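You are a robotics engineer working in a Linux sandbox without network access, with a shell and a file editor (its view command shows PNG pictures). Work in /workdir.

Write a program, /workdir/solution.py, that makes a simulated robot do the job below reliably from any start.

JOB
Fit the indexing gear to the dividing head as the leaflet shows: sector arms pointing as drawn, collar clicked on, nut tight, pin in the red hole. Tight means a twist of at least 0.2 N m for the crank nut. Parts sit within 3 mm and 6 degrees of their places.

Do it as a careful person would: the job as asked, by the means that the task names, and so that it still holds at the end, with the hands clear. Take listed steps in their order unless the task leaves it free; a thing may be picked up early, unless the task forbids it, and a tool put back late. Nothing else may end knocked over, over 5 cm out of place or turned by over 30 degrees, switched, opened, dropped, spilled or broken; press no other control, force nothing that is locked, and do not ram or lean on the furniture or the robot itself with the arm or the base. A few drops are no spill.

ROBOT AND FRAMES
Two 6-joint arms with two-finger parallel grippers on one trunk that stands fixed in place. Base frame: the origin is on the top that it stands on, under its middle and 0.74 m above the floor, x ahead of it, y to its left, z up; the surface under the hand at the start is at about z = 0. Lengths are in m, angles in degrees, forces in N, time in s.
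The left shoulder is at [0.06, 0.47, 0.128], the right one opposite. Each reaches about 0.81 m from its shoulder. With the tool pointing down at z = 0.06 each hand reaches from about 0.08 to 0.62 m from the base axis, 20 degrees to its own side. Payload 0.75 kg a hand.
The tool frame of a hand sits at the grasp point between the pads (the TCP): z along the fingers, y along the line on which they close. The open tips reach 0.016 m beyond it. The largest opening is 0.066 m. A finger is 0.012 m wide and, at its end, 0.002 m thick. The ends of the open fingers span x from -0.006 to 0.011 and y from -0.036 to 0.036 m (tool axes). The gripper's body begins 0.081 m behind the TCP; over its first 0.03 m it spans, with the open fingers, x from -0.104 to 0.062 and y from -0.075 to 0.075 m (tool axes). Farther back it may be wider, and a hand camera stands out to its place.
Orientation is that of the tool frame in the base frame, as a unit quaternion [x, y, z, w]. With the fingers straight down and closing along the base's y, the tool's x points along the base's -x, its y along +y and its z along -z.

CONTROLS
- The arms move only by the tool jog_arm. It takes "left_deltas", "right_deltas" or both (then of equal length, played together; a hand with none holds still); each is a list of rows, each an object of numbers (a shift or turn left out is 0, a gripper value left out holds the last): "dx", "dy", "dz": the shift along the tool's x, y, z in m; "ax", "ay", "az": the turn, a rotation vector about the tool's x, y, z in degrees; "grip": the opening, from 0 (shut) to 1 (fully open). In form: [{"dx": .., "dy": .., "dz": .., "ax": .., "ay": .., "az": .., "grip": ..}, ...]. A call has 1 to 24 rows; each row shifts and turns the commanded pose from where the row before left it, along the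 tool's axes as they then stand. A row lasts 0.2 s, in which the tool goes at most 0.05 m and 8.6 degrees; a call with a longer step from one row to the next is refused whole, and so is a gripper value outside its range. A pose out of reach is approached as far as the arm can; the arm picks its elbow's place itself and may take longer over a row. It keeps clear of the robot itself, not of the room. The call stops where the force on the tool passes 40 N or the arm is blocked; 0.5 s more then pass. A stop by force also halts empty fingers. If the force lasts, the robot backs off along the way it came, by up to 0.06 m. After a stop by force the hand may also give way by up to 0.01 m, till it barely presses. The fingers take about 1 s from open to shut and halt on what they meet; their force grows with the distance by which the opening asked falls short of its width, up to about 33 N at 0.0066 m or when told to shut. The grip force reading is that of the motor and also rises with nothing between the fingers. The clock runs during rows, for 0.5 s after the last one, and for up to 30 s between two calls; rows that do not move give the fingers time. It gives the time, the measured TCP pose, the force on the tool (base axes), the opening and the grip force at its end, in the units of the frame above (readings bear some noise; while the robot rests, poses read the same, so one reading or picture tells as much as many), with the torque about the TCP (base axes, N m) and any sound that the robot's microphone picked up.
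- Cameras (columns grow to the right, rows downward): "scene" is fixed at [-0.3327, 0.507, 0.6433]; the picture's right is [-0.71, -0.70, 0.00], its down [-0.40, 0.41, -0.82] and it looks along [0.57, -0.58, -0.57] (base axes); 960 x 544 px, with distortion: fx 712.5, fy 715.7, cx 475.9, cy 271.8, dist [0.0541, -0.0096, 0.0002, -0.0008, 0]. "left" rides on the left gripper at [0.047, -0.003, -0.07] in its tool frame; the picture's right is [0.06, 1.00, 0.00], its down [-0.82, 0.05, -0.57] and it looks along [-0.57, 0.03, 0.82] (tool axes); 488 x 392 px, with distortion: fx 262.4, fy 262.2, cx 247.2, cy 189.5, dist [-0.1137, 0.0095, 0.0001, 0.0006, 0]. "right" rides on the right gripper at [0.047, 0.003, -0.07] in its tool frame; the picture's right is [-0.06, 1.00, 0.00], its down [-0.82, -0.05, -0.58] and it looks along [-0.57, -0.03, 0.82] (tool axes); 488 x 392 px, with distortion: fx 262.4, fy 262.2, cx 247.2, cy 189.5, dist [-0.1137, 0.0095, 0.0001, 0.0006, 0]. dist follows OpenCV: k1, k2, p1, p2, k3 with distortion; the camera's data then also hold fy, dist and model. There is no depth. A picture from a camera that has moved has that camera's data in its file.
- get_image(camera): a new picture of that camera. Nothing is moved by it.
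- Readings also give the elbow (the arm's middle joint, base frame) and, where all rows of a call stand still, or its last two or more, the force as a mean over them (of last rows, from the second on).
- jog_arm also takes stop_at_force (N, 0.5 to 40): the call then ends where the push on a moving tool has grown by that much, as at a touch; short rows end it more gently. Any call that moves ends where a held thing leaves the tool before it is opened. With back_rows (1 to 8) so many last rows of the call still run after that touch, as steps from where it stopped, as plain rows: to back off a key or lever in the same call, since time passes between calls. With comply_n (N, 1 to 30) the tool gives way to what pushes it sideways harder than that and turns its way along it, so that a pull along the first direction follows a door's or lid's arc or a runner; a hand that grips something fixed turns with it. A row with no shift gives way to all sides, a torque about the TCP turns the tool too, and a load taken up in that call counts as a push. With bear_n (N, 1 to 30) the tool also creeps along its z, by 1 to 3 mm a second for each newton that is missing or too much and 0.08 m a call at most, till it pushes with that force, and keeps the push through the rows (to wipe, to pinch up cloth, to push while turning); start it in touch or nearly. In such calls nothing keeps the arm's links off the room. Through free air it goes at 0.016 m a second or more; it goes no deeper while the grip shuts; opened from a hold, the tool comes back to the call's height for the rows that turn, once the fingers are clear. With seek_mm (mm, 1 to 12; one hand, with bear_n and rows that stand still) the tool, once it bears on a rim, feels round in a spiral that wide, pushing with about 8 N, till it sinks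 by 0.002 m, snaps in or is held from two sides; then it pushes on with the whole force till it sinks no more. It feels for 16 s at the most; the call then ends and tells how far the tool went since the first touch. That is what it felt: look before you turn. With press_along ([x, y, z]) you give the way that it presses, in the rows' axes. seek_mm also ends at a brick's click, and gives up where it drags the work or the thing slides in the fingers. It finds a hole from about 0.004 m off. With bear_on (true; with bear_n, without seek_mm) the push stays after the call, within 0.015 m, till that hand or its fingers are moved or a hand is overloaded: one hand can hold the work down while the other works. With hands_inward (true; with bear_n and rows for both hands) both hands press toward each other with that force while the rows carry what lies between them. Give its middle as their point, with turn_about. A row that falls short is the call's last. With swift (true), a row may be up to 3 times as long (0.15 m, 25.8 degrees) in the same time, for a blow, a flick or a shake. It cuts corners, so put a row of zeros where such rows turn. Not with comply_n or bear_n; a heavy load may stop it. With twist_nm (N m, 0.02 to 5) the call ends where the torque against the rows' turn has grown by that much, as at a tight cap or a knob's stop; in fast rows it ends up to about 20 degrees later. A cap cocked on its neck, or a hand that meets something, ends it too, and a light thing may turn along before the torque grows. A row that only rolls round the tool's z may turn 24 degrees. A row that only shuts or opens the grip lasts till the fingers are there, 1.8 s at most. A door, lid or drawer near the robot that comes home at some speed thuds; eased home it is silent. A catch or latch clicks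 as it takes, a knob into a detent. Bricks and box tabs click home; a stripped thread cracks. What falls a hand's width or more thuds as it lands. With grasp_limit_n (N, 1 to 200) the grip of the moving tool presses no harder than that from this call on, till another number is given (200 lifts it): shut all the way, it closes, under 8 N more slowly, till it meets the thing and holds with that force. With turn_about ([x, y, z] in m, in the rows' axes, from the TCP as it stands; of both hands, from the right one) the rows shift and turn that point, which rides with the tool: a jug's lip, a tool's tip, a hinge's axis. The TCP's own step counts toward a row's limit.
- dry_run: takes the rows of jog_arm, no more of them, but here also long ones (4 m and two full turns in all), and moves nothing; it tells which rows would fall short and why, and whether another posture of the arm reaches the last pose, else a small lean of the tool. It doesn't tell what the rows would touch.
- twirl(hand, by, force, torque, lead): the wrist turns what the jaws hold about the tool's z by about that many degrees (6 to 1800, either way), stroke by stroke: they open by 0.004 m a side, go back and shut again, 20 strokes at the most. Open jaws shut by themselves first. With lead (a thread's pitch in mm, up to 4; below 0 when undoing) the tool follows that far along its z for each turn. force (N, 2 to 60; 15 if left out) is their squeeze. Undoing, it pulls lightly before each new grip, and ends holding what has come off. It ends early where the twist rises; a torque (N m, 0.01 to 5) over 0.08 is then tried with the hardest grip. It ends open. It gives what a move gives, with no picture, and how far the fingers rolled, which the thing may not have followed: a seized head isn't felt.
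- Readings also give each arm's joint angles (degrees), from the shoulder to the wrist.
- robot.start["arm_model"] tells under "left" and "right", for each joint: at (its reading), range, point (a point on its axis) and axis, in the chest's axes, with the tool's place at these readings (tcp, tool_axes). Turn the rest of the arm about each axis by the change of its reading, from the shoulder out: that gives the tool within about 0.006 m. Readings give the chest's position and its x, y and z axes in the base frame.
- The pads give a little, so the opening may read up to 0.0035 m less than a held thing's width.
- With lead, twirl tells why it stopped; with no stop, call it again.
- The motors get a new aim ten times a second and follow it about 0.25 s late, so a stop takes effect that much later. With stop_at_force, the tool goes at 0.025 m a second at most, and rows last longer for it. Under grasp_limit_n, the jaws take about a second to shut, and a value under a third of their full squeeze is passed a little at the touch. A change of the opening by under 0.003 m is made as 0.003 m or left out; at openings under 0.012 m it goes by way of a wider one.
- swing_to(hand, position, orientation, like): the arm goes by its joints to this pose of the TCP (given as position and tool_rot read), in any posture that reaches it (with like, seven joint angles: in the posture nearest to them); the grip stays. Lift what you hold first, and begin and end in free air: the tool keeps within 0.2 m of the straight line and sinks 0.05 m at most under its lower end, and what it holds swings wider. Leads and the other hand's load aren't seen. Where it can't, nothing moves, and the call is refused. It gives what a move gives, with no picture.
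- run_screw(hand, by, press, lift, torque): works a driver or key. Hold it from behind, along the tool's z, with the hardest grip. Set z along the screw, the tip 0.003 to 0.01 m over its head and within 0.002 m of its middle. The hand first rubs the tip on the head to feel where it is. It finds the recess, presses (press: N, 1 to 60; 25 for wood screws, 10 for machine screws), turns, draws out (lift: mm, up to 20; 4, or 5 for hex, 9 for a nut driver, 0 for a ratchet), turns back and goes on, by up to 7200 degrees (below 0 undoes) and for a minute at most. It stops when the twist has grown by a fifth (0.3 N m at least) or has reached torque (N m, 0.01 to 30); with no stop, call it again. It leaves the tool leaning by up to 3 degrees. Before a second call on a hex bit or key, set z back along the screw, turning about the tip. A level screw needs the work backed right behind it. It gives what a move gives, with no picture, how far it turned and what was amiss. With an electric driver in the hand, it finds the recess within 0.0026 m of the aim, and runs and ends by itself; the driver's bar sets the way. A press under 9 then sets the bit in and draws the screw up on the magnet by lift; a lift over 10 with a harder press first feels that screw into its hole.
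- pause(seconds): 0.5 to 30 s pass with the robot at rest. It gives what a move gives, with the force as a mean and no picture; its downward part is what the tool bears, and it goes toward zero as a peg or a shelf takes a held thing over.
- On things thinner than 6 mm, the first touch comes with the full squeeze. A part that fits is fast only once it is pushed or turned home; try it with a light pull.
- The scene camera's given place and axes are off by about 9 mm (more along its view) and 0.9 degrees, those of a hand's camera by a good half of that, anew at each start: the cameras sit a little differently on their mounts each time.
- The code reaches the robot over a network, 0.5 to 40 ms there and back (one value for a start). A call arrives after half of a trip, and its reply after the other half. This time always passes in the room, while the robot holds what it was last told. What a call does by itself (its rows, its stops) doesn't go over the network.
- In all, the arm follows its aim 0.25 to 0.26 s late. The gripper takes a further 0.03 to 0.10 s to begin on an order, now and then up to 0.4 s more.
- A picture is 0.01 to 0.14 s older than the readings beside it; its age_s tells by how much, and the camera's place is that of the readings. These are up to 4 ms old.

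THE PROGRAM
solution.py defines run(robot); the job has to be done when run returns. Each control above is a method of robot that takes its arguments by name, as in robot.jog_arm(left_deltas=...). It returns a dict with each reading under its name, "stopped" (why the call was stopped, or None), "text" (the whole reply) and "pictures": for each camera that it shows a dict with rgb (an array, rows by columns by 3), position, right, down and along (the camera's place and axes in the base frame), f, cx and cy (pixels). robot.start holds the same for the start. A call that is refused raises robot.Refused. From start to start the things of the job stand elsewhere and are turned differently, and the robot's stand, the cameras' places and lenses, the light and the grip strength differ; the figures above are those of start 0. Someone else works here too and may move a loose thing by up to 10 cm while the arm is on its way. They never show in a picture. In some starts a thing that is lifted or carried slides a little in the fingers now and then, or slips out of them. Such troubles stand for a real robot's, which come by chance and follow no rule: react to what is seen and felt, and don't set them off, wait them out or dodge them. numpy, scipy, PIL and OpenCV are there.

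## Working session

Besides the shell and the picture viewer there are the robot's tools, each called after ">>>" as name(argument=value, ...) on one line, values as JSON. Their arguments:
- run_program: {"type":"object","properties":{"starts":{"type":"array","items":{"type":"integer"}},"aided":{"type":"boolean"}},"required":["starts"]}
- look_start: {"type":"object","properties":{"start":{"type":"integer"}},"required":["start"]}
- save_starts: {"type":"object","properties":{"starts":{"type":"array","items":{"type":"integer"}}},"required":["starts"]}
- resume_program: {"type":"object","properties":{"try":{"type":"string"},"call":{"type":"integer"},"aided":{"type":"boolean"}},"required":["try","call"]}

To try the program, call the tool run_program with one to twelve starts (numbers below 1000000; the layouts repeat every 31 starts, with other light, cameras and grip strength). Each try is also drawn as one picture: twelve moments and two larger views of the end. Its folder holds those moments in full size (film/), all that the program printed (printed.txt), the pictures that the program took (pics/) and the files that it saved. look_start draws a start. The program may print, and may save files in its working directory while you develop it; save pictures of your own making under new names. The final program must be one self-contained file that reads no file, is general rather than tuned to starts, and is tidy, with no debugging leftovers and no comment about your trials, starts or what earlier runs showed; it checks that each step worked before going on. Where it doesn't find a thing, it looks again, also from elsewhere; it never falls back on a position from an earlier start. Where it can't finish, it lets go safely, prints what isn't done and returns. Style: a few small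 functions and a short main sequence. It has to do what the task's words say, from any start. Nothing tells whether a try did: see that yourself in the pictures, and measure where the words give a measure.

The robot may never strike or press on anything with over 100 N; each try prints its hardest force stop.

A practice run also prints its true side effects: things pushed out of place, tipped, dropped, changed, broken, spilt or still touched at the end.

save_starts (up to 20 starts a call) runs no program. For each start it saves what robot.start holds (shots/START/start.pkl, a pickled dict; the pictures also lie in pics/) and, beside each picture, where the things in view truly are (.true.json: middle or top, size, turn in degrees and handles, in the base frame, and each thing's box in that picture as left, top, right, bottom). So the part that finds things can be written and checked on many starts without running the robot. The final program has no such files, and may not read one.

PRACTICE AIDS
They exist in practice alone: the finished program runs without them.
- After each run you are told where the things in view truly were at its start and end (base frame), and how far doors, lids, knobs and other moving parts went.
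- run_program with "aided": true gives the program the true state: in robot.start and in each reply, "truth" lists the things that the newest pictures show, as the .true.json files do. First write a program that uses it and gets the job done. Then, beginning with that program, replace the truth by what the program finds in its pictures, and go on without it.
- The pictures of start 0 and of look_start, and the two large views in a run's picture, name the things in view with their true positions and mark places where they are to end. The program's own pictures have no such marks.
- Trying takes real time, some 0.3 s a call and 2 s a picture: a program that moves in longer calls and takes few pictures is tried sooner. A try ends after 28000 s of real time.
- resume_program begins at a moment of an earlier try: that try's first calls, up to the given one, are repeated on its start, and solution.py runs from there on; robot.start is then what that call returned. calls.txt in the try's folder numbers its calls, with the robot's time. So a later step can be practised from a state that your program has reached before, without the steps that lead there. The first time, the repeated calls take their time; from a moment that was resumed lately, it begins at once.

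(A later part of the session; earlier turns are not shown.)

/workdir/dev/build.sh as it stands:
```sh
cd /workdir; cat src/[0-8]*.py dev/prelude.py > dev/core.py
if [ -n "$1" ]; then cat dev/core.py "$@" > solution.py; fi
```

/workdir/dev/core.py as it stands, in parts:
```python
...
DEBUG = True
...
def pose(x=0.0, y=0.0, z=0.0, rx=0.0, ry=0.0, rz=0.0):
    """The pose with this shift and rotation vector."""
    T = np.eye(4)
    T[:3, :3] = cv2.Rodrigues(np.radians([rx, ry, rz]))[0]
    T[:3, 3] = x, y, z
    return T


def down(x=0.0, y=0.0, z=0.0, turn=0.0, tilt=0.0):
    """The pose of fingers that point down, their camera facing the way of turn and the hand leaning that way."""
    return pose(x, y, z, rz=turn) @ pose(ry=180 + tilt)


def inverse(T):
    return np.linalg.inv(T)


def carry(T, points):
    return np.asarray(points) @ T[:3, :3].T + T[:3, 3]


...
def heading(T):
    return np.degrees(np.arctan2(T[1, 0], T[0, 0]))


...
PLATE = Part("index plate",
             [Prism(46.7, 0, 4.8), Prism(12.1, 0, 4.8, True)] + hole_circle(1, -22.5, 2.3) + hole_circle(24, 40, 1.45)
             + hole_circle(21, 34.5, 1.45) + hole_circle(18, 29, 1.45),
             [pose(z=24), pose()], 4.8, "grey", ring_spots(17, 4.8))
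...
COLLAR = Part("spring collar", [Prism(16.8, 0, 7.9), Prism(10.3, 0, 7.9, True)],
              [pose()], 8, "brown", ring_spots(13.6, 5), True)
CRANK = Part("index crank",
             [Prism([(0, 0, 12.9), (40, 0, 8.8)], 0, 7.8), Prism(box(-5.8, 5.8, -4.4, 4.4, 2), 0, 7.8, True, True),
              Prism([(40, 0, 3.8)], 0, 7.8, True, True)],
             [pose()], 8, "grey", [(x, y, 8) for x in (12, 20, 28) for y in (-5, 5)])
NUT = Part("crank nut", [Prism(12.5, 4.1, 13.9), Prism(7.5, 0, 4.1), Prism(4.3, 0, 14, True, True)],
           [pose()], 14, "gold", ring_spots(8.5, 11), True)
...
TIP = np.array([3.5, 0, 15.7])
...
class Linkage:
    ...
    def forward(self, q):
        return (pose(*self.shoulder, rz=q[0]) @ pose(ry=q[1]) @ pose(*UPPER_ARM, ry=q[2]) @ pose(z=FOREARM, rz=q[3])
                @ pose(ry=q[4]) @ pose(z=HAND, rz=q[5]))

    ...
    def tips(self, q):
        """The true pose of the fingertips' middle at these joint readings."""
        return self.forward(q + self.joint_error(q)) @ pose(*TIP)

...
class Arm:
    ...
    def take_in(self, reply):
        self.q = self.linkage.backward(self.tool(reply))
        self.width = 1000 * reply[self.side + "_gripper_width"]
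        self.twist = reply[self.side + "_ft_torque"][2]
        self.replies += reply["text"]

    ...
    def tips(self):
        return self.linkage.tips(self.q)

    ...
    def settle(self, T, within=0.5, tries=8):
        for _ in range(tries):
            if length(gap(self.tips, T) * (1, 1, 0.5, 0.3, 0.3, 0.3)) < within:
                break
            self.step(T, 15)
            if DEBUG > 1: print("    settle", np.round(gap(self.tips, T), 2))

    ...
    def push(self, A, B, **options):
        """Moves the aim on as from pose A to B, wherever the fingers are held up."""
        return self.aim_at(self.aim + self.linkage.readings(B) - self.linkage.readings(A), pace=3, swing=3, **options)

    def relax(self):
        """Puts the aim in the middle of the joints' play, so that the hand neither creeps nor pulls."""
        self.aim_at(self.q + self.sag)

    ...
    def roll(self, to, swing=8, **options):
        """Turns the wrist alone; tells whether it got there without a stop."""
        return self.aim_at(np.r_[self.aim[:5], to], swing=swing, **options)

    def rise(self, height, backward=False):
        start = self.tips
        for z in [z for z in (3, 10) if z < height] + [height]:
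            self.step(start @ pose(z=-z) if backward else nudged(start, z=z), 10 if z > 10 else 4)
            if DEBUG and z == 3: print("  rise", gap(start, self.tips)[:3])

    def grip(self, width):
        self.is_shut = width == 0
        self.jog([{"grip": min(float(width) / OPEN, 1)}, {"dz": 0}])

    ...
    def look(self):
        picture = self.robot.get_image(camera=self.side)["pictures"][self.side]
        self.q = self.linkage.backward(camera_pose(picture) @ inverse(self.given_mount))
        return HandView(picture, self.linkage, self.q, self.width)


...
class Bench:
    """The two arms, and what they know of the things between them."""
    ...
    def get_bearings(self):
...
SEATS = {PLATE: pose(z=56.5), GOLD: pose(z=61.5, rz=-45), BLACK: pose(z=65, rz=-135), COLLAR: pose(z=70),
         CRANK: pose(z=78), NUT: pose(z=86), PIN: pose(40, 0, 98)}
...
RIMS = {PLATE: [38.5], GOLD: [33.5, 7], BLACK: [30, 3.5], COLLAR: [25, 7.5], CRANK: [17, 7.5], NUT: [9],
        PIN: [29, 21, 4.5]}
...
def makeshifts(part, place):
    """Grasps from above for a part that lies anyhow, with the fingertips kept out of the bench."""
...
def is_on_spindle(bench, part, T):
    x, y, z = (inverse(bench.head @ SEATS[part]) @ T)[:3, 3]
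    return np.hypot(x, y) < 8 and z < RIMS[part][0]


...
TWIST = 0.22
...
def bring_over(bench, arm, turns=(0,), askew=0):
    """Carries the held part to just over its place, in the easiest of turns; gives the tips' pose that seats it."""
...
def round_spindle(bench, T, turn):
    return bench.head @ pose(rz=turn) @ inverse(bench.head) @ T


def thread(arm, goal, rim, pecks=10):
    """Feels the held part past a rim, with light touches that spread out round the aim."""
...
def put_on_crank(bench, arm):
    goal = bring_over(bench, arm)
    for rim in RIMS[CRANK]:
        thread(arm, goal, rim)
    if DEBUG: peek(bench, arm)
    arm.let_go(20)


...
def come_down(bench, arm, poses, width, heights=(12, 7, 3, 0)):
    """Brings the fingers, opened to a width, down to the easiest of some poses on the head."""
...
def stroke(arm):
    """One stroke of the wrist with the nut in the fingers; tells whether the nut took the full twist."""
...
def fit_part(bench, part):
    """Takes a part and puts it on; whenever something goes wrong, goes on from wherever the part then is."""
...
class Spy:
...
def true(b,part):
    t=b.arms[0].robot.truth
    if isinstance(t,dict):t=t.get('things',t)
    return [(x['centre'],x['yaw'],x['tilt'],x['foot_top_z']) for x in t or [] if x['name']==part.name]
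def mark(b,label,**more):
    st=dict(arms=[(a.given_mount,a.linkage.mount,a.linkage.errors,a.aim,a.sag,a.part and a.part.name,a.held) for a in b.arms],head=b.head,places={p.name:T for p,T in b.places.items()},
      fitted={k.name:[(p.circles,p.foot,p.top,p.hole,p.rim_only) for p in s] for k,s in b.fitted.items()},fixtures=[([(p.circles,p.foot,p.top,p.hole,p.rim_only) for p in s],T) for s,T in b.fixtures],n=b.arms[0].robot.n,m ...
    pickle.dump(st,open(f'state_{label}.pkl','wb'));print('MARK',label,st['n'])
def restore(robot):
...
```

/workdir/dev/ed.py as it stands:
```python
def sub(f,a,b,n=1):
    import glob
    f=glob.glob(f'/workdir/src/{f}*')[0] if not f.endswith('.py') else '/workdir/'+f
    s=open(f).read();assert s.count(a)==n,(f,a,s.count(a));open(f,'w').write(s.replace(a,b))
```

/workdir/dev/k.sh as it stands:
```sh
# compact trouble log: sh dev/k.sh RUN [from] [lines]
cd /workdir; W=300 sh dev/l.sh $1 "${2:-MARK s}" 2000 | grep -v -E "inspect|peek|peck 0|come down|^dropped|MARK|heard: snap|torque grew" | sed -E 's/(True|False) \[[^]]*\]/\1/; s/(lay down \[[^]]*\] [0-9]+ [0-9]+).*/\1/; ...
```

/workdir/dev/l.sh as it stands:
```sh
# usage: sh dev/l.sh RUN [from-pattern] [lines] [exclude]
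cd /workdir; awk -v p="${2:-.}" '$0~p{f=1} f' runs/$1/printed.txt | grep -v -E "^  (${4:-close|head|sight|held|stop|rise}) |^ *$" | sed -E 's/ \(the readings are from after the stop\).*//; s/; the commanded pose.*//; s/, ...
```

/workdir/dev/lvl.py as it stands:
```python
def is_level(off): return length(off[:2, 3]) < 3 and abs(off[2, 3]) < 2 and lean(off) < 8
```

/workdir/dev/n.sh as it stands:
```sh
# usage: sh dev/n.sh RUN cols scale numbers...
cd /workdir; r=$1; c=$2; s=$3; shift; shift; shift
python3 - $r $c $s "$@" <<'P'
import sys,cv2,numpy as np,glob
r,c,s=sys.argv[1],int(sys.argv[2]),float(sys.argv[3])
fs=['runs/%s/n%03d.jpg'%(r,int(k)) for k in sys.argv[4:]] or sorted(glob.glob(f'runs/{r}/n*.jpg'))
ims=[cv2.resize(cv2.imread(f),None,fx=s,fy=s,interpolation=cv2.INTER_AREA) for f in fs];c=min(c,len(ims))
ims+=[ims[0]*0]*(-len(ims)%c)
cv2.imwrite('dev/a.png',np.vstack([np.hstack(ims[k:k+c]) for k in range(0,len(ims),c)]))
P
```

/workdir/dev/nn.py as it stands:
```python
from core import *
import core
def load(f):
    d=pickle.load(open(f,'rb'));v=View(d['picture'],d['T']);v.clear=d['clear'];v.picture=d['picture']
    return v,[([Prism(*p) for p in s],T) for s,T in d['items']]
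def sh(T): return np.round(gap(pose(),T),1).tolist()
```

```bash
cd /workdir; grep -l crack runs/*/printed.txt; for r in runs/04[1368]* runs/05[01]*; do f=$r/printed.txt; if grep -q "MARK 7" $f; then a=$(awk '/MARK 5/{exit} /inspect index crank/{l=$0} END{print l}' $f | grep -o -E "cra\([^)]*\)" | sed -E 's/.*\|//' | tr '\n' ' '); b=$(awk '/MARK 6/{exit} /inspect/{l=$0} END{print l}' $f | grep -o -E "(pla|cra|nut)\([^)]*\)" | sed -E 's/\(.*\|/(/' | tr '\n' ' '); c=$(grep inspect $f | tail -1 | grep -o -E "(pla|cra|nut|pin)\([^)]*\)" | sed -E 's/(pla|cra|nut)\(.*\|/\1(/'| tr '\n' ' '); echo "${r#runs/} $a| $b| $c $(grep -c 'inspect index pin' $f) $(grep -o 'twist \[.*\]' $f | tail -1)"; fi; done
```

```text
041_start1 -91,2) | pla(-90,0) cra(-92,0) nut(103,0) | pla(-90,0) cra(-92,0) pin(189,-30,83|29,1) nut(103,0)  1 twist [-0.17, 0.38, 0.39, 0.41, 0.35]
041_start17 -91,1) | pla(-90,0) cra(-93,0) nut(100,0) | pla(-91,0) cra(-92,0) pin(189,-30,83|-116,0) nut(101,0)  2 twist [-0.14, 0.28, 0.29, 0.33, 0.33]
041_start2 -90,2) | pla(-89,0) cra(-91,0) nut(91,0) | pla(-90,0) cra(-91,0) pin(190,-30,83|-103,1) nut(91,0)  1 twist [-0.19, 0.28, 0.25, 0.22, 0.28]
041_start3 -92,4) | pla(-90,0) cra(-93,0) nut(-69,0) | pla(-90,0) cra(-91,0) pin(190,-30,83|75,0) nut(-68,0)  3 twist [-0.21, 0.31, 0.27, 0.24, 0.28]
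043_start0 -91,1) | pla(-90,0) cra(-91,0) nut(-118,0) | pla(-90,0) cra(-89,0) pin(191,-30,83|-71,0) nut(-116,0)  1 twist [-0.12, 0.29, 0.33, 0.37, 0.35]
043_start12 -90,1) | pla(-91,0) cra(-91,0) nut(155,0) | pla(-91,0) cra(-91,0) pin(189,-30,83|104,0) nut(155,0)  1 twist [-0.18, 0.36, 0.31, 0.35, 0.29]
043_start14 -91,2) | pla(-90,0) cra(-91,0) nut(96,0) | pla(-90,0) cra(-91,0) pin(189,-30,83|-103,1) nut(96,0)  1 twist [-0.22, 0.3, 0.32, 0.16, 0.34]
043_start24 -90,2) | pla(-89,0) cra(-92,0) nut(-172,0) | pla(-90,0) cra(-88,0) pin(191,-30,83|-105,1) nut(-170,0)  1 twist [-0.07, 0.28, 0.28, 0.34, 0.36]
043_start25 -90,1) | pla(-91,0) cra(-92,0) nut(-92,0) | pla(-91,0) cra(-92,0) pin(189,-30,83|165,0) nut(-92,0)  1 twist [-0.04, 0.27, 0.25, 0.3, 0.26]
043_start27 -90,2) | pla(-91,0) cra(-91,0) nut(155,0) | pla(-91,0) cra(-91,0) pin(189,-30,83|-165,0) nut(155,0)  1 twist [-0.18, 0.33, 0.29, 0.29, 0.22]
043_start28 -90,1) | pla(-90,0) cra(-92,0) nut(-42,0) | pla(-90,0) cra(-91,0) pin(139,-30,83|-151,0) nut(-42,0)  1 twist [0.04, 0.41, 0.35, 0.14, 0.26]
043_start7 -91,2) | pla(-90,0) cra(-92,0) nut(120,0) | pla(-91,0) cra(-91,0) pin(189,-30,83|118,0) nut(120,0)  1 twist [-0.21, 0.21, 0.24, 0.23, 0.31]
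046_start30 -90,1) | pla(-91,0) cra(-92,0) nut(-25,0) | pla(-91,0) cra(-92,0) pin(189,-30,83|105,0) nut(-25,0)  1 twist [-0.1, 0.37, 0.36, 0.41, 0.44]
046_start33 -90,2) | pla(-90,0) cra(-91,0) nut(93,0) | pla(-90,0) cra(-90,0) pin(190,-30,83|-105,0) nut(93,0)  2 twist [-0.11, 0.26, 0.22, 0.21, 0.27]
046_start36 -90,1) | pla(-89,0) cra(-91,0) nut(68,0) | pla(-90,0) cra(-90,0) pin(190,-30,83|-95,0) nut(69,0)  1 twist [-0.08, 0.32, 0.32, 0.41, 0.4]
046_start37 -91,1) | pla(-90,0) cra(-92,0) nut(49,0) | pla(-91,0) cra(-92,0) pin(189,-30,83|-104,1) nut(49,0)  1 twist [-0.19, 0.31, 0.25, 0.31, 0.3]
046_start41 -90,2) | pla(-90,0) cra(-91,0) nut(1,0) | pla(-90,0) cra(-90,0) pin(190,-30,83|-105,0) nut(2,0)  1 twist [-0.04, 0.36, 0.33, 0.32, 0.28]
046_start43 -90,1) | pla(-89,0) cra(-90,0) nut(113,0) | pla(-90,0) cra(-91,0) pin(189,-30,83|-106,0) nut(113,0)  2 twist [-0.25, 0.31, 0.37, 0.33, 0.27]
046_start47 -91,1) | pla(-90,0) cra(-92,0) nut(-35,0) | pla(-91,0) cra(-90,0) pin(190,-30,83|136,0) nut(-34,0)  1 twist [-0.14, 0.27, 0.33, 0.27, 0.33]
046_start49 -91,1) | pla(-89,0) cra(-91,0) nut(58,0) | pla(-90,0) cra(-91,0) pin(190,-30,83|104,0) nut(59,0)  2 twist [-0.06, 0.33, 0.34, 0.31, 0.31]
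048_start39 -91,2) | pla(-90,0) cra(-92,0) nut(147,0) | pla(-91,0) cra(-92,0) pin(189,-30,83|107,0) nut(147,0)  1 twist [-0.21, 0.3, 0.35, 0.33, 0.33]
048_start40 -91,1) | pla(-89,0) cra(-92,0) nut(-140,0) | pla(-90,0) cra(-90,0) pin(190,-30,83|113,1) nut(-139,0)  1 twist [-0.21, 0.16, 0.22, 0.24, 0.22]
048_start44 -91,1) | pla(-91,0) cra(-91,0) nut(-135,0) | pla(-91,0) cra(-92,0) pin(189,-30,83|-104,0) nut(-135,0)  1 twist [-0.12, 0.31, 0.23, 0.27, 0.24]
048_start46 -90,2) | pla(-90,0) cra(-91,0) nut(-11,0) | pla(-89,0) cra(-91,0) pin(190,-30,83|-106,1) nut(-11,0)  1 twist [-0.09, 0.19, 0.27, 0.22, 0.22]
048_start50 -90,1) | pla(-91,0) cra(-91,0) nut(142,0) | pla(-90,0) cra(-91,0) pin(190,-30,83|-107,0) nut(142,0)  1 twist [-0.06, 0.29, 0.28, 0.27, 0.17]
048_start52 91,1) | pla(90,0) cra(90,0) nut(-3,0) | pla(90,0) cra(90,0) pin(160,80,83|-88,0) nut(-3,0)  1 twist [-0.27, 0.25, 0.33, 0.31, 0.29]
048_start54 -90,2) | pla(-90,0) cra(-91,0) nut(109,0) | pla(-90,0) cra(-91,0) pin(189,-30,83|-73,0) nut(109,0)  2 twist [-0.15, 0.3, 0.31, 0.27, 0.24]
048_start61 -90,1) | pla(-89,0) cra(-91,0) nut(-23,0) | pla(-90,0) cra(-91,0) pin(190,-30,83|-105,0) nut(-22,0)  2 twist [-0.03, 0.31, 0.39, 0.32, 0.23]
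048_start80 -90,1) | pla(-91,0) cra(-91,0) nut(-42,0) | pla(-90,0) cra(-91,0) pin(190,-30,83|45,0) nut(-42,0)  1 twist [-0.07, 0.33, 0.31, 0.33, 0.29]
050_start60 -90,178) | pla(-89,0) cra(-91,180) nut(-4,0) | pla(-89,0) cra(-91,180) pin(190,-30,83|81,1) nut(-4,0)  1 twist [-0.27, 0.24, 0.3, 0.2, 0.27]
051_start58 -90,1) | pla(-89,0) cra(-91,0) nut(-59,0) | pla(-90,0) cra(-90,0) pin(190,-30,83|57,0) nut(-59,0)  1 twist [-0.19, 0.31, 0.3, 0.21, 0.23]
051_start63 -90,178) | pla(-90,0) cra(-91,180) nut(-18,0) | pla(-90,0) cra(-90,180) pin(190,-30,83|-135,0) nut(-18,0)  1 twist [-0.11, 0.25, 0.28, 0.18, 0.22]
051_start67 -89,2) | pla(-90,0) cra(-93,0) nut(34,0) | pla(-89,0) cra(-87,0) pin(192,-30,84|-20,2) nut(36,0)  1 twist [-0.31, 0.21, 0.25, 0.21, 0.22]
```

```bash
cd /workdir && cat > dev/nutexp.py <<'E'
def yaws(b,a):
    a.look();return true(b,NUT)[0][1],true(b,CRANK)[0][1]
def sweep(b,a,label,steps,look=True):
    q0=a.q[5];out=[]
    for s in steps:
        a.roll(a.aim[5]+s);t=a.twist
        out.append(f"{t:.2f}/{a.q[5]-q0:.0f}"+("/%d"%yaws(b,a)[0] if look else ""))
    print('EXP',label,' '.join(out))
def centre(b,a,z=89.5,w=34):
    c=lambda:b.head @ down(0, 0, z, heading(inverse(b.head) @ a.tips) + 180) @ pose(TIP[0])
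    a.grip(w);a.settle(c(),3,2);a.roll(0);a.settle(c(),0.9,4);a.relax();a.grip(0)
def at_nut(b,a,z=89.5):
    goal=come_down(b,a,[down(0,0,z,t)@pose(TIP[0]) for t in (0,180)],40,(24,16,8,3,0));a.settle(goal,0.9,4);a.relax()
def run(robot):
    if 'STATE' in globals(): b,more=restore(Spy(robot))
    else: b=Bench(Spy(robot));b.get_bearings();mark(b,'surveyed');more={}
    end='OK'
    try:
        for k,p in enumerate((PLATE,CRANK,NUT)):
            if k>=more.get('done',0): fit_part(b,p);mark(b,str(k+1),done=k+1)
        a=b.busy
        at_nut(b,a);print('EXP start',yaws(b,a))
        for by,swing in [(15,1)]*3+[(15,3)]*3+[(16,8)]*3+[(40,8)]*3+[(24,24)]*3:
            centre(b,a);T=a.tips;r=a.robot.pause(seconds=0.5);ok=a.roll(a.aim[5]+by,swing)
            print('EXP stroke',by,swing,ok,a.twist,yaws(b,a),np.round((inverse(T)@a.tips)[:3,3],1),round(a.width,1),r[a.side+'_finger_force'])
        centre(b,a)
        r=a.robot.twirl(hand=a.side,by=30,force=60,torque=0.6,lead=1.25);a.take_in(r);a.aim=a.q;print('EXP twirl',yaws(b,a),r['text'][:300].replace('\n',' '))
        centre(b,a)
        sweep(b,a,'loosen',[-2]*8)
        centre(b,a)
        sweep(b,a,'loosen',[-2]*8)
        centre(b,a)
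        sweep(b,a,'loosen',[-2]*8)
        centre(b,a)
        sweep(b,a,'loosen',[-2]*8)
        a.relax();a.grip(40);a.rise(45)
    except Exception as t:
        import traceback;print(traceback.format_exc());end+=repr(t)
    print(' '*3000);print(end)
E
sh dev/build.sh dev/lvl.py dev/nutexp.py
```

```text
(no output)
```

>>> run_program(starts=[67,40], aided=true)

```text
start 67: the program ran to its end; ended at 842 s after 530 calls; force stops 0; side effects: none; picture: runs/054_start67/film.png
truly, at the start (base frame, m): index plate middle [0.292, 0.233, 0.027], turned -68.0 degrees; gold sector arm middle [0.308, -0.167, 0.022], turned -123.0 degrees; black sector arm middle [0.264, -0.234, 0.022], turned -123.0 degrees; index crank middle [0.199, 0.139, 0.004], turned -108.0 degrees; index pin middle [0.001, -0.29, 0.008], turned 164.0 degrees; spring collar middle [0.052, 0.191, 0.004], turned -13.0 degrees; crank nut middle [0.136, 0.308, 0.007], turned 136.0 degrees; leaflet middle [0.471, -0.006, 0.133], turned -90.0 degrees; arm rest middle [0.288, -0.198, 0.008], turned -123.0 degrees; disc rest middle [0.292, 0.233, 0.012], turned -103.0 degrees; pin block middle [0.11, -0.3, 0.015], turned -90.0 degrees
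truly, at the end (base frame, m): index plate middle [0.19, 0.01, 0.059], turned -90.0 degrees; gold sector arm middle [0.308, -0.167, 0.022], turned -123.0 degrees; black sector arm middle [0.264, -0.234, 0.022], turned -123.0 degrees; index crank middle [0.19, -0.008, 0.082], turned -91.0 degrees; index pin middle [0.001, -0.29, 0.008], turned 164.0 degrees; spring collar middle [0.052, 0.191, 0.004], turned -13.0 degrees; crank nut middle [0.19, 0.01, 0.093], turned 76.0 degrees; arm rest middle [0.288, -0.198, 0.008], turned -123.0 degrees; leaflet middle [0.471, -0.006, 0.133], turned -90.0 degrees; pin block middle [0.11, -0.3, 0.015], turned -90.0 degrees; disc rest middle [0.292, 0.233, 0.012], turned -103.0 degrees
                                                                                                                                                                                                                                                                                                                                                                                                                                                                                                                                                                                                                                                                                                                                                                                                                                                                                                                                                                                                                                                                                                                                                                                                                                                                                                                                                                                                                                                                                                                                                                                                                                                                                                                                 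                                                                                                                                                                                                                                                                                                                                                                                                                                                                                                                                                                                                                                                                                                                                                                                                                                                               
OK

start 40: the program ran to its end; ended at 943 s after 571 calls; force stops 0; side effects: none; picture: runs/054_start40/film.png
truly, at the start (base frame, m): index plate middle [0.212, 0.176, 0.027], turned -24.0 degrees; gold sector arm middle [0.322, -0.207, 0.022], turned -115.0 degrees; black sector arm middle [0.288, -0.28, 0.022], turned -115.0 degrees; index crank middle [0.118, -0.178, 0.004], turned 20.0 degrees; index pin middle [0.083, -0.106, 0.008], turned 101.0 degrees; spring collar middle [0.118, 0.187, 0.004], turned 87.0 degrees; crank nut middle [0.057, 0.09, 0.007], turned 48.0 degrees; leaflet middle [0.406, 0.098, 0.133], turned -90.0 degrees; arm rest middle [0.306, -0.24, 0.008], turned -115.0 degrees; disc rest middle [0.212, 0.176, 0.012], turned -59.0 degrees; pin block middle [0.11, -0.3, 0.015], turned -90.0 degrees
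truly, at the end (base frame, m): index plate middle [0.19, 0.01, 0.059], turned -90.0 degrees; gold sector arm middle [0.322, -0.207, 0.022], turned -115.0 degrees; black sector arm middle [0.288, -0.28, 0.022], turned -115.0 degrees; index crank middle [0.19, -0.008, 0.082], turned -90.0 degrees; index pin middle [0.083, -0.106, 0.008], turned 101.0 degrees; spring collar middle [0.118, 0.187, 0.004], turned 87.0 degrees; crank nut middle [0.19, 0.01, 0.093], turned 114.0 degrees; disc rest middle [0.213, 0.176, 0.012], turned -59.0 degrees; leaflet middle [0.406, 0.098, 0.133], turned -90.0 degrees; arm rest middle [0.306, -0.24, 0.008], turned -115.0 degrees; pin block middle [0.11, -0.3, 0.015], turned -90.0 degrees
                                                                                                                                                                                                                                                                                                                                                                                                                                                                                                                                                                                                                                                                                                                                                                                                                                                                                                                                                                                                                                                                                                                                                                                                                                                                                                                                                                                                                                                                                                                                                                                                                                                                                                                                    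                                                                                                                                                                                                                                                                                                                                                                                                                                                                                                                                                                                                                                                                                                                                                                                                                                                            
OK
```

```bash
cd /workdir && cp good_049.py solution.py; for s in 67 40; do grep -E "EXP|twist|seat|stopped|heard" runs/054_start$s/printed.txt | cut -c1-400; echo; done
```

```text
   seat 22 0.24
   [292 jog_arm] stopped in row 3 (left hand): the torque grew by the amount asked; the commanded pose is now the measured one
   twist [-0.05, 0.32, 0.31, 0.25, 0.21] 1.4 89.5
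EXP start (74.0, -91.0)
EXP stroke 15 1 True 0.43 (72.0, -91.0) [1.8 1.  0. ] 24.8 32.6
EXP stroke 15 1 True 0.45 (71.0, -92.0) [ 1.4  1.4 -0.1] 24.8 33.7
EXP stroke 15 1 True 0.34 (70.0, -92.0) [-0.3  1.  -0.1] 24.8 33.6
EXP stroke 15 3 True 0.43 (69.0, -92.0) [0.9 0.9 0.1] 24.8 32.5
EXP stroke 15 3 True 0.47 (69.0, -92.0) [0.8 1.1 0. ] 24.8 33.4
EXP stroke 15 3 True 0.4 (68.0, -93.0) [0.7 0.9 0. ] 24.8 32.8
EXP stroke 16 8 True 0.39 (68.0, -93.0) [ 0.7  1.1 -0.4] 24.8 32.9
EXP stroke 16 8 True 0.41 (68.0, -93.0) [ 1.2  1.1 -0. ] 24.8 33.2
EXP stroke 16 8 True 0.45 (68.0, -93.0) [ 0.7  1.4 -0.2] 24.8 33.2
EXP stroke 40 8 True 0.29 (67.0, -93.0) [3.7 6.  0.2] 23.5 33.1
EXP stroke 40 8 True 0.21 (67.0, -93.0) [ 4.1  6.5 -0.2] 23.5 32.7
EXP stroke 40 8 True 0.4 (66.0, -93.0) [4.1 5.6 0.1] 23.8 33.2
EXP stroke 24 24 True 0.47 (66.0, -93.0) [1.9 2.2 0.2] 24.5 32.7
EXP stroke 24 24 True 0.48 (66.0, -93.0) [1.7 2.1 0.1] 24.5 33.1
EXP stroke 24 24 True 0.44 (65.0, -93.0) [ 1.1  2.  -0.1] 24.5 32.9
EXP twirl (65.0, -94.0) time_s: 781.3 left_position: [0.19, 0.0117, 0.1044] left_tool_rot: [0.784, 0.62, -0.005, -0.002] left_wrist_force: [4.0, -14.0, 3.2] left_mean force: [3.69, -12.4, 3.1] left_ft_torque: [0.34, 0.17, 0.0] left_gripper_width: 0.039 left_finger_force: 0.2 left_joint angles: [73.9, 25.8, 0.0, 77.2, 0.6, 
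EXP loosen -0.26/-1/65 -0.31/-3/65 -0.32/-5/66 -0.32/-7/66 -0.28/-9/66 -0.27/-11/66 -0.25/-13/67 -0.20/-15/67
EXP loosen -0.26/-1/67 -0.25/-3/67 -0.30/-4/67 -0.37/-7/68 -0.27/-9/68 -0.24/-11/68 -0.24/-13/68 -0.26/-15/69
EXP loosen -0.24/-1/69 -0.31/-3/69 -0.32/-5/69 -0.30/-7/69 -0.38/-8/70 -0.31/-10/70 -0.31/-12/70 -0.29/-15/70
EXP loosen -0.20/-1/71 -0.19/-3/71 -0.26/-5/71 -0.32/-7/71 -0.35/-9/72 -0.36/-10/72 -0.27/-13/74 -0.23/-15/76

   [329 jog_arm] stopped in row 23 (left hand): the torque grew by the amount asked; the commanded pose is now the measured one
   twist [0.0, 0.25, 0.24, 0.33, 0.29] 1.7 92.5
EXP start (115.0, -91.0)
EXP stroke 15 1 True 0.39 (114.0, -91.0) [1.3 0.9 0.1] 24.6 33.3
EXP stroke 15 1 True 0.48 (112.0, -91.0) [ 1.3  0.8 -0.1] 24.9 32.7
EXP stroke 15 1 True 0.38 (112.0, -91.0) [ 1.5  1.1 -0.4] 24.9 33.3
EXP stroke 15 3 True 0.31 (111.0, -91.0) [ 1.   1.  -0.2] 24.6 32.4
EXP stroke 15 3 True 0.43 (111.0, -91.0) [1.2 0.9 0.2] 24.6 32.7
EXP stroke 15 3 True 0.41 (111.0, -92.0) [0.9 0.8 0.1] 24.6 33.8
EXP stroke 16 8 True 0.4 (110.0, -92.0) [ 1.6  1.1 -0.2] 24.9 33.1
EXP stroke 16 8 True 0.44 (110.0, -92.0) [ 1.1  0.9 -0.2] 24.6 32.7
EXP stroke 16 8 True 0.42 (110.0, -92.0) [ 0.7  0.9 -0. ] 24.9 33.2
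EXP stroke 40 8 True 0.24 (109.0, -92.0) [ 3.6  5.7 -0.3] 23.8 33.3
EXP stroke 40 8 True 0.24 (109.0, -92.0) [ 2.7  5.3 -0.5] 24.2 32.8
EXP stroke 40 8 True 0.21 (109.0, -92.0) [ 3.4  6.4 -0.4] 23.8 32.9
EXP stroke 24 24 True 0.33 (109.0, -92.0) [ 2.8  2.5 -0.4] 24.4 33.3
EXP stroke 24 24 True 0.23 (108.0, -92.0) [0.2 0.9 0. ] 24.9 33.2
EXP stroke 24 24 True 0.3 (108.0, -92.0) [ 1.8  2.2 -0.1] 24.4 33.3
EXP twirl (108.0, -92.0) time_s: 881.3 left_position: [0.1851, 0.0047, 0.1055] left_tool_rot: [0.793, 0.609, -0.003, 0.015] left_wrist_force: [1.1, 1.4, 0.3] left_mean force: [0.25, 0.9, 0.55] left_ft_torque: [0.41, 0.01, 0.02] left_gripper_width: 0.0385 left_finger_force: 0.3 left_joint angles: [75.1, 25.7, 0.0, 77.4, -0.5
EXP loosen -0.18/-1/108 -0.25/-2/108 -0.21/-4/108 -0.36/-6/109 -0.29/-8/109 -0.32/-10/109 -0.32/-12/109 -0.36/-14/109
EXP loosen -0.19/-1/110 -0.26/-3/110 -0.21/-5/110 -0.35/-6/110 -0.37/-8/110 -0.39/-10/110 -0.38/-12/111 -0.24/-15/111
EXP loosen -0.24/-1/111 -0.25/-3/111 -0.23/-5/111 -0.34/-7/112 -0.38/-8/112 -0.37/-10/112 -0.25/-13/112 -0.30/-15/112
EXP loosen -0.20/-1/113 -0.25/-3/113 -0.25/-5/113 -0.31/-7/113 -0.34/-8/113 -0.28/-11/113 -0.35/-13/114 -0.30/-15/114
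```

```bash
cd /workdir
cat > /tmp/e.py <<'E'
from ed import sub
sub('75','''    """One stroke of the wrist with the nut in the fingers; tells whether the nut took the full twist."""
    if not arm.roll(-86, 2, twist_nm=TWIST):
        twists = [arm.twist]
        for _ in range(4):
            arm.roll(arm.aim[5] + 2.5)
            twists.append(arm.twist)
        if DEBUG: print("   twist", twists, round(arm.aim[5] - arm.q[5], 1), round(arm.tips[2, 3], 1))
        return max(twists) > TWIST
    for turn in range(-32, 131, 54):
        if arm.twist > 0.18 or not arm.roll(turn, 4, twist_nm=0.18):
            if DEBUG: print("   seat", turn, arm.twist)
            break
    return False
''','''    """One stroke of the wrist with the nut in the fingers; tells whether the nut stood firm from the start."""
    arm.roll(arm.aim[5] + 15, 1)
    is_firm = arm.twist > TWIST
    if DEBUG: print("   twist", arm.twist, round(arm.tips[2, 3], 1), (arm.look(), true_of(arm, NUT))[1])
    for turn in range(-90, 131, 44):
        if arm.twist > 0.18 or not arm.roll(turn, 4, twist_nm=0.18):
            if DEBUG: print("   seat", turn, arm.twist)
            break
    return is_firm
''')
sub('75','''    """Runs the nut down and tightens it; tells whether it is tight."""''','''    """Runs the nut down and tightens it till it has stood firm against several strokes."""''')
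sub('75','''    for height in np.maximum(86 + off[2, 3] - np.arange(15), 89.5):
''','''    firm_strokes = 0
    for height in np.maximum(86 + off[2, 3] - np.arange(20), 89.5):
''')
sub('75','''        if stroke(arm):
            return True
''','''        firm_strokes += stroke(arm)
        if firm_strokes == 5:
            return True
''')
sub('75','''def put_on_crank(bench, arm):
    goal = bring_over(bench, arm)
    for rim in RIMS[CRANK]:
        thread(arm, goal, rim)
''','''def put_on_crank(bench, arm):
    """Leaves the crank turned back a little within its play, as the nut will drag it forward."""
    goal = bring_over(bench, arm)
    for rim in RIMS[CRANK]:
        thread(arm, goal, rim)
    arm.push(goal, round_spindle(bench, goal, 3))
''')
sub('70','''def makeshifts(part, place):
    """Grasps from above for a part that lies anyhow, with the fingertips kept out of the bench."""''','''def makeshifts(part, place, floor):
    """Grasps from above for a part that lies anyhow, with the fingertips kept over a floor."""''')
sub('70','too_low = -carry(T, corners)[:, 2].min()','too_low = floor - carry(T, corners)[:, 2].min()')
sub('70','''    for grasps, use, needed in choices + [(list(makeshifts(part, place)), righting, -6)]:''','''    # Fingers that reached under a collar on the spindle would lift the black arm off with it.
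    floor = SEATS[part][2, 3] + 2 if part is COLLAR and is_on_spindle(bench, part, place) else 0
    for grasps, use, needed in choices + [(list(makeshifts(part, place, floor)), righting, -6)]:''')
E
./py /tmp/e.py; cat >> dev/prelude.py <<'E'
def true_of(a,part):
    t=a.robot.truth
    if isinstance(t,dict):t=t.get('things',t)
    return [x['yaw'] for x in t or [] if x['name'] in (part.name,CRANK.name)]
E
sh dev/build.sh; W=170 sh dev/k.sh 051_start56 "MARK s" 24; echo; W=170 sh dev/k.sh 051_start57 "MARK 1" 24
```

```text
take plate left True 0 26.3
DROP plate [189. 90.] 59
 found plate [3] None [([0.098,0.322,0.047],87,90)
the plate was not found
 found plate [4] None [([0.098,0.322,0.047],87,90)
the plate was not found
 found plate [5] None [([0.099,0.322,0.047],86,90)
the plate was not found
 found plate [6] None [([0.099,0.322,0.047],86,90)
the plate was not found
 found plate [7] None [([0.099,0.321,0.047],86,90)
the plate was not found
Traceback (most recent call last):
 File "solution.py",line 1560,in run
 fit_part(b,p);check_again(b,{BLACK:[GOLD,BLACK],COLLAR:[GOLD,BLACK],NUT:[GOLD,BLACK,CRANK],PIN:[GOLD,BLACK]}.get(p,[]));mark(b,str(k+1),done=k+1)
 ~~~~~~~~^^^^^
 File "solution.py",line 1443,in fit_part
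 raise Trouble(f"the {part.name} could not be put on")
<run_path>.Trouble: the plate could not be put on
OKTrouble('the plate could not be put on')

take gold right True 0 29.8
DROP gold [193. -97.] 36
 [210 jog_arm] heard: thud
 found gold [21,22] ([184,-159,13],26,148) [([0.198,-0.152,0.015],26,150)
 found gold [23,24] ([184,-159,13],26,149) [([0.198,-0.152,0.015],26,150)
take gold right False 37 8.4
 lay down [ 322.2 -209.4 18.7] 81 47
 found gold [28,29] ([354,-201,6],-67,171) [([0.36,-0.213,0.004],-67,171)
 found gold [30,31] ([354,-201,7],-67,171) [([0.36,-0.213,0.004],-67,171)
take gold right False 51 15.9
the fingers missed the gold
 found gold [35,36] ([339,-208,7],-57,171) [([0.348,-0.219,0.004],-57,171)
 found gold [37,38] ([340,-208,7],-57,171) [([0.348,-0.219,0.004],-57,171)
take gold right False 51 13.9
the fingers missed the gold
 found gold [42,43] ([356,-197,6],-57,171) [([0.364,-0.208,0.004],-57,171)
 found gold [44,45] ([356,-197,7],-57,171) [([0.364,-0.208,0.004],-57,171)
take gold right False 40 17.0
 lay down [ 317.4 -206.3 17.9] 71 60
 [404 jog_arm] stopped in row 18 (right hand): the held thing left the tool
the gold slipped out of the fingers
 found gold [49,50] ([397,-96,0],-123,0) [([0.388,-0.108,0.009],-123,0)
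 found gold [51] None [([0.396,-0.108,0.009],-122,0)
the gold was not found
```

```bash
cd /workdir && W=170 sh dev/k.sh 051_start59 "MARK 2" 24; echo; W=170 sh dev/k.sh 051_start66 "MARK 4" 20
```

```text
take black right True 0 11.1
DROP black [155. -65.] 40
 found black [38,39] ([199,-65,6],-170,171) [([0.188,-0.065,0.004],-169,171)
 found black [40,41] ([199,-65,6],-170,171) [([0.188,-0.065,0.004],-169,171)
take black right False 51 5.3
 [355 jog_arm] stopped in row 6 (right hand): the held thing left the tool
the black slipped out of the fingers
 found black [45,46] ([212,-63,6],-177,171) [([0.201,-0.061,0.004],-176,171)
 found black [47,48] ([212,-63,6],-177,171) [([0.201,-0.061,0.004],-176,171)
take black right False 40 15.1
 lay down [ 320.8 -239.5 45.5] 93 56
 found black [52,53] ([349,-195,7],-116,171) [([0.349,-0.203,0.005],-115,175)
 found black [54,55] ([349,-195,8],-116,171) [([0.349,-0.203,0.005],-115,175)
no hand has room to take the black
 found black [56,57] ([349,-195,7],-116,171) [([0.349,-0.203,0.005],-115,175)
 found black [58,59] ([349,-195,7],-116,171) [([0.349,-0.203,0.005],-115,175)
no hand has room to take the black
 found black [60,61] ([349,-195,7],-116,171) [([0.349,-0.203,0.005],-115,175)
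 found black [62,63] ([349,-195,7],-116,171) [([0.349,-0.203,0.005],-115,175)
no hand has room to take the black
 found black [64,65] ([349,-195,7],-116,171) [([0.349,-0.203,0.005],-115,175)
 found black [66,67] ([349,-195,7],-116,171) [([0.349,-0.203,0.005],-115,175)
no hand has room to take the black
 found black [68,69] ([349,-195,7],-116,171) [([0.349,-0.203,0.005],-115,175)

take crank right True 0 14.2
DROP crank [139. -36.] 35
 [594 jog_arm] heard: thud
 found crank [85,86] ([131,8,-0],82,0) [([0.132,0.022,0.004],82,0)
 found crank [87,88] ([132,7,-0],82,0) [([0.132,0.022,0.004],82,0)
no hand has room to take the crank
 found crank [89,90] ([132,7,-0],82,0) [([0.132,0.022,0.004],82,0)
 found crank [91,92] ([132,7,-0],82,0) [([0.132,0.022,0.004],82,0)
no hand has room to take the crank
 found crank [93,94] ([132,7,-0],82,0) [([0.132,0.022,0.004],82,0)
 found crank [95,96] ([132,7,-0],82,0) [([0.132,0.022,0.004],82,0)
no hand has room to take the crank
 found crank [97,98] ([132,7,-0],82,0) [([0.132,0.022,0.004],82,0)
 found crank [99,100] ([132,7,0],82,0) [([0.132,0.022,0.004],82,0)
no hand has room to take the crank
 found crank [101,102] ([132,7,-0],82,0) [([0.132,0.022,0.004],82,0)
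 found crank [103,104] ([132,7,-0],82,0) [([0.132,0.022,0.004],82,0)
no hand has room to take the crank
Traceback (most recent call last):
 File "solution.py",line 1560,in run
```

```bash
cd /workdir && cat dev/lk.py; sh dev/n.sh 051_start59 2 1 52 53; cp dev/a.png dev/b1.png; sh dev/n.sh 051_start66 2 1 87 88; python3 -c "
import cv2,numpy as np
a,b=cv2.imread('dev/b1.png'),cv2.imread('dev/a.png');cv2.imwrite('dev/a.png',np.vstack([a,b]));print(a.shape)"
```

```text
from nn import *
def views(f):
    d=pickle.load(open(f,'rb'));V=[]
    for p,T,c in d['views']:
        v=View(p,T);v.clear=c;V.append(v)
    return d,V
def crops(V,p,n=4,half=75):
    out=[]
    for v in nearest_views(V,np.array(p,float),n):
        u=v.pixels(np.array(p,float));s=int(2*half*262/length(v.T[:3,3]-p))
        im=cv2.resize(cv2.getRectSubPix(v.rgb,(s,s),tuple(map(float,u))),(300,300),interpolation=cv2.INTER_CUBIC)
        out.append(np.uint8(255*np.clip(im/np.percentile(im,99.5),0,1)**0.7))
    return np.hstack(out+[out[0]*0]*(n-len(out)))
if __name__=='__main__':
    d,V=views('runs/041_start19/look005.pkl')
    cv2.imwrite('dev/a.png',np.vstack([crops(V,(228,205,12),half=55),crops(V,(315,96,9),half=60),crops(V,(295,-217,10),half=85)])[...,::-1])
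(480, 960, 3)
```

View /workdir/dev/a.png

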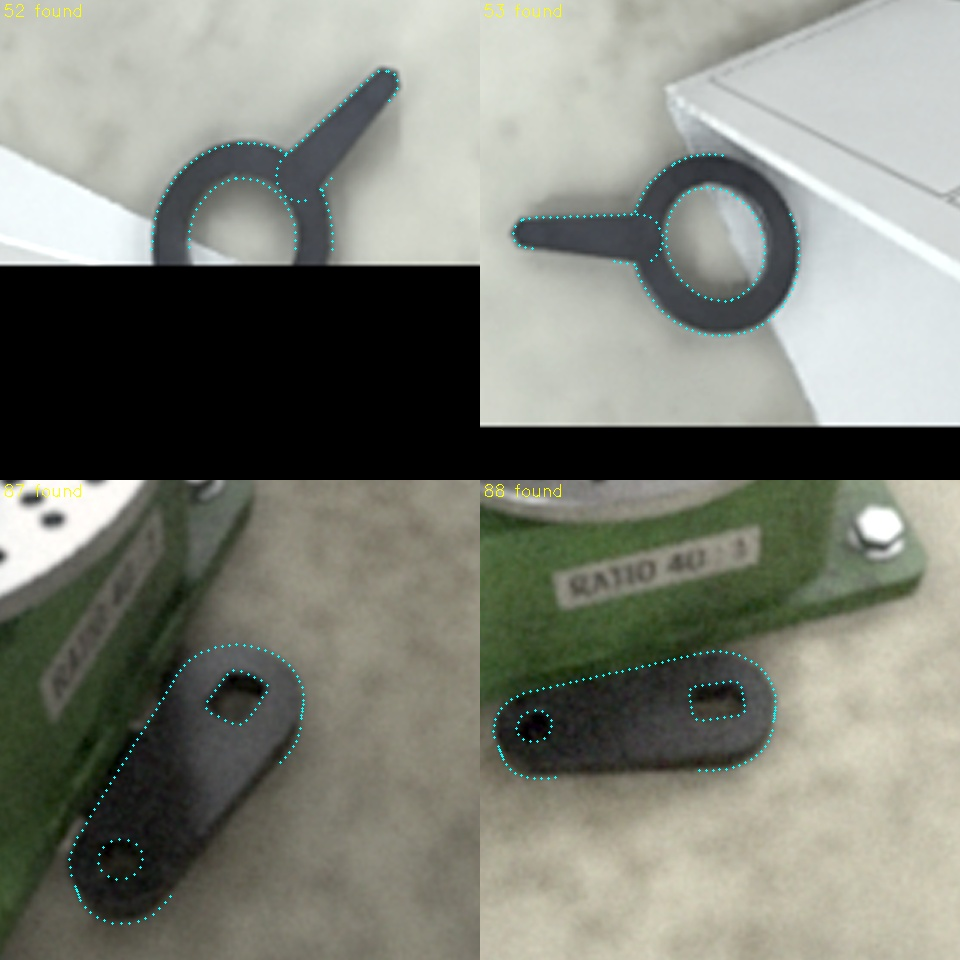

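```bash
cd /workdir && for r in runs/03[4-8]* runs/04[1368]*; do f=$r/printed.txt; [ -f $f ] || continue; if ! grep -q DROP $f; then grep -A40 -E "left the tool|has slipped" $f | grep -E "left the tool|has slipped|found" | head -2 | sed -E 's/; the commanded.*//; s/ +/ /g; s/jog_arm\] stopped in//; s/the held thing left the tool//; s/\[\(\[.*//' | tr '\n' ' ' | sed "s|^|${r#runs/}|" | cut -c1-170; grep -q -E "left the tool|has slipped" $f && echo; fi; done; ls -d runs/03[4-8]* runs/04[1368]* | wc -l
```

```text
034_start1 [973 jog_arm] heard: snap | stopped in row 4 (right hand):  

036_start4the index plate has slipped 

038_start13 [166  row 3 (right hand):  

038_start15 [433  row 23 (left hand):  

038_start17 [68  row 1 (left hand):  the index plate has slipped 

038_start18 [470  row 10 (left hand):  

038_start19 [221  row 11 (left hand):  

041_start17 [74  row 10 (left hand):   found index plate [3, 4] ([280.0, 164.0, 1.0], -86, 0)  

041_start19 [75  row 10 (left hand):   found index plate [5] None  

041_start2 [78  row 19 (left hand):   found index plate [6, 7] ([307.0, -24.0, -0.0], -90, 0)  

041_start3 [71  row 6 (left hand):   found index plate [3, 4] ([235.0, 189.0, 24.0], -68, 0)  

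043_start0 [169  row 6 (right hand):   found black sector arm [18, 19] ([319.0, -201.0, 16.0], -117, 0)  

043_start12 [71  row 6 (left hand):   found index plate [3, 4] ([288.0, 136.0, 24.0], -59, 0)  

043_start24 [166  row 5 (right hand):   found black sector arm [18, 19] ([354.0, -282.0, 16.0], -90, 0)  

043_start30 [221  row 5 (left hand):   found spring collar [30, 31] ([5.0, 82.0, 0.0], -1, 0)  

046_start30the black sector arm has slipped the black sector arm has slipped 

046_start36 [349  row 6 (left hand):   found crank nut [52] ([133.0, 313.0, -0.0], 0, 0)  

048_start39 [261  row 6 (left hand):   found spring collar [35, 36] ([331.0, 5.0, 0.0], 0, 0)  

048_start40 [697  row 6 (right hand):   found index pin [84, 85] ([103.0, -130.0, 8.0], -171, 90)  

61
```

```bash
cd /workdir && sh dev/build.sh dev/m1.py
```

```text
(no output)
```

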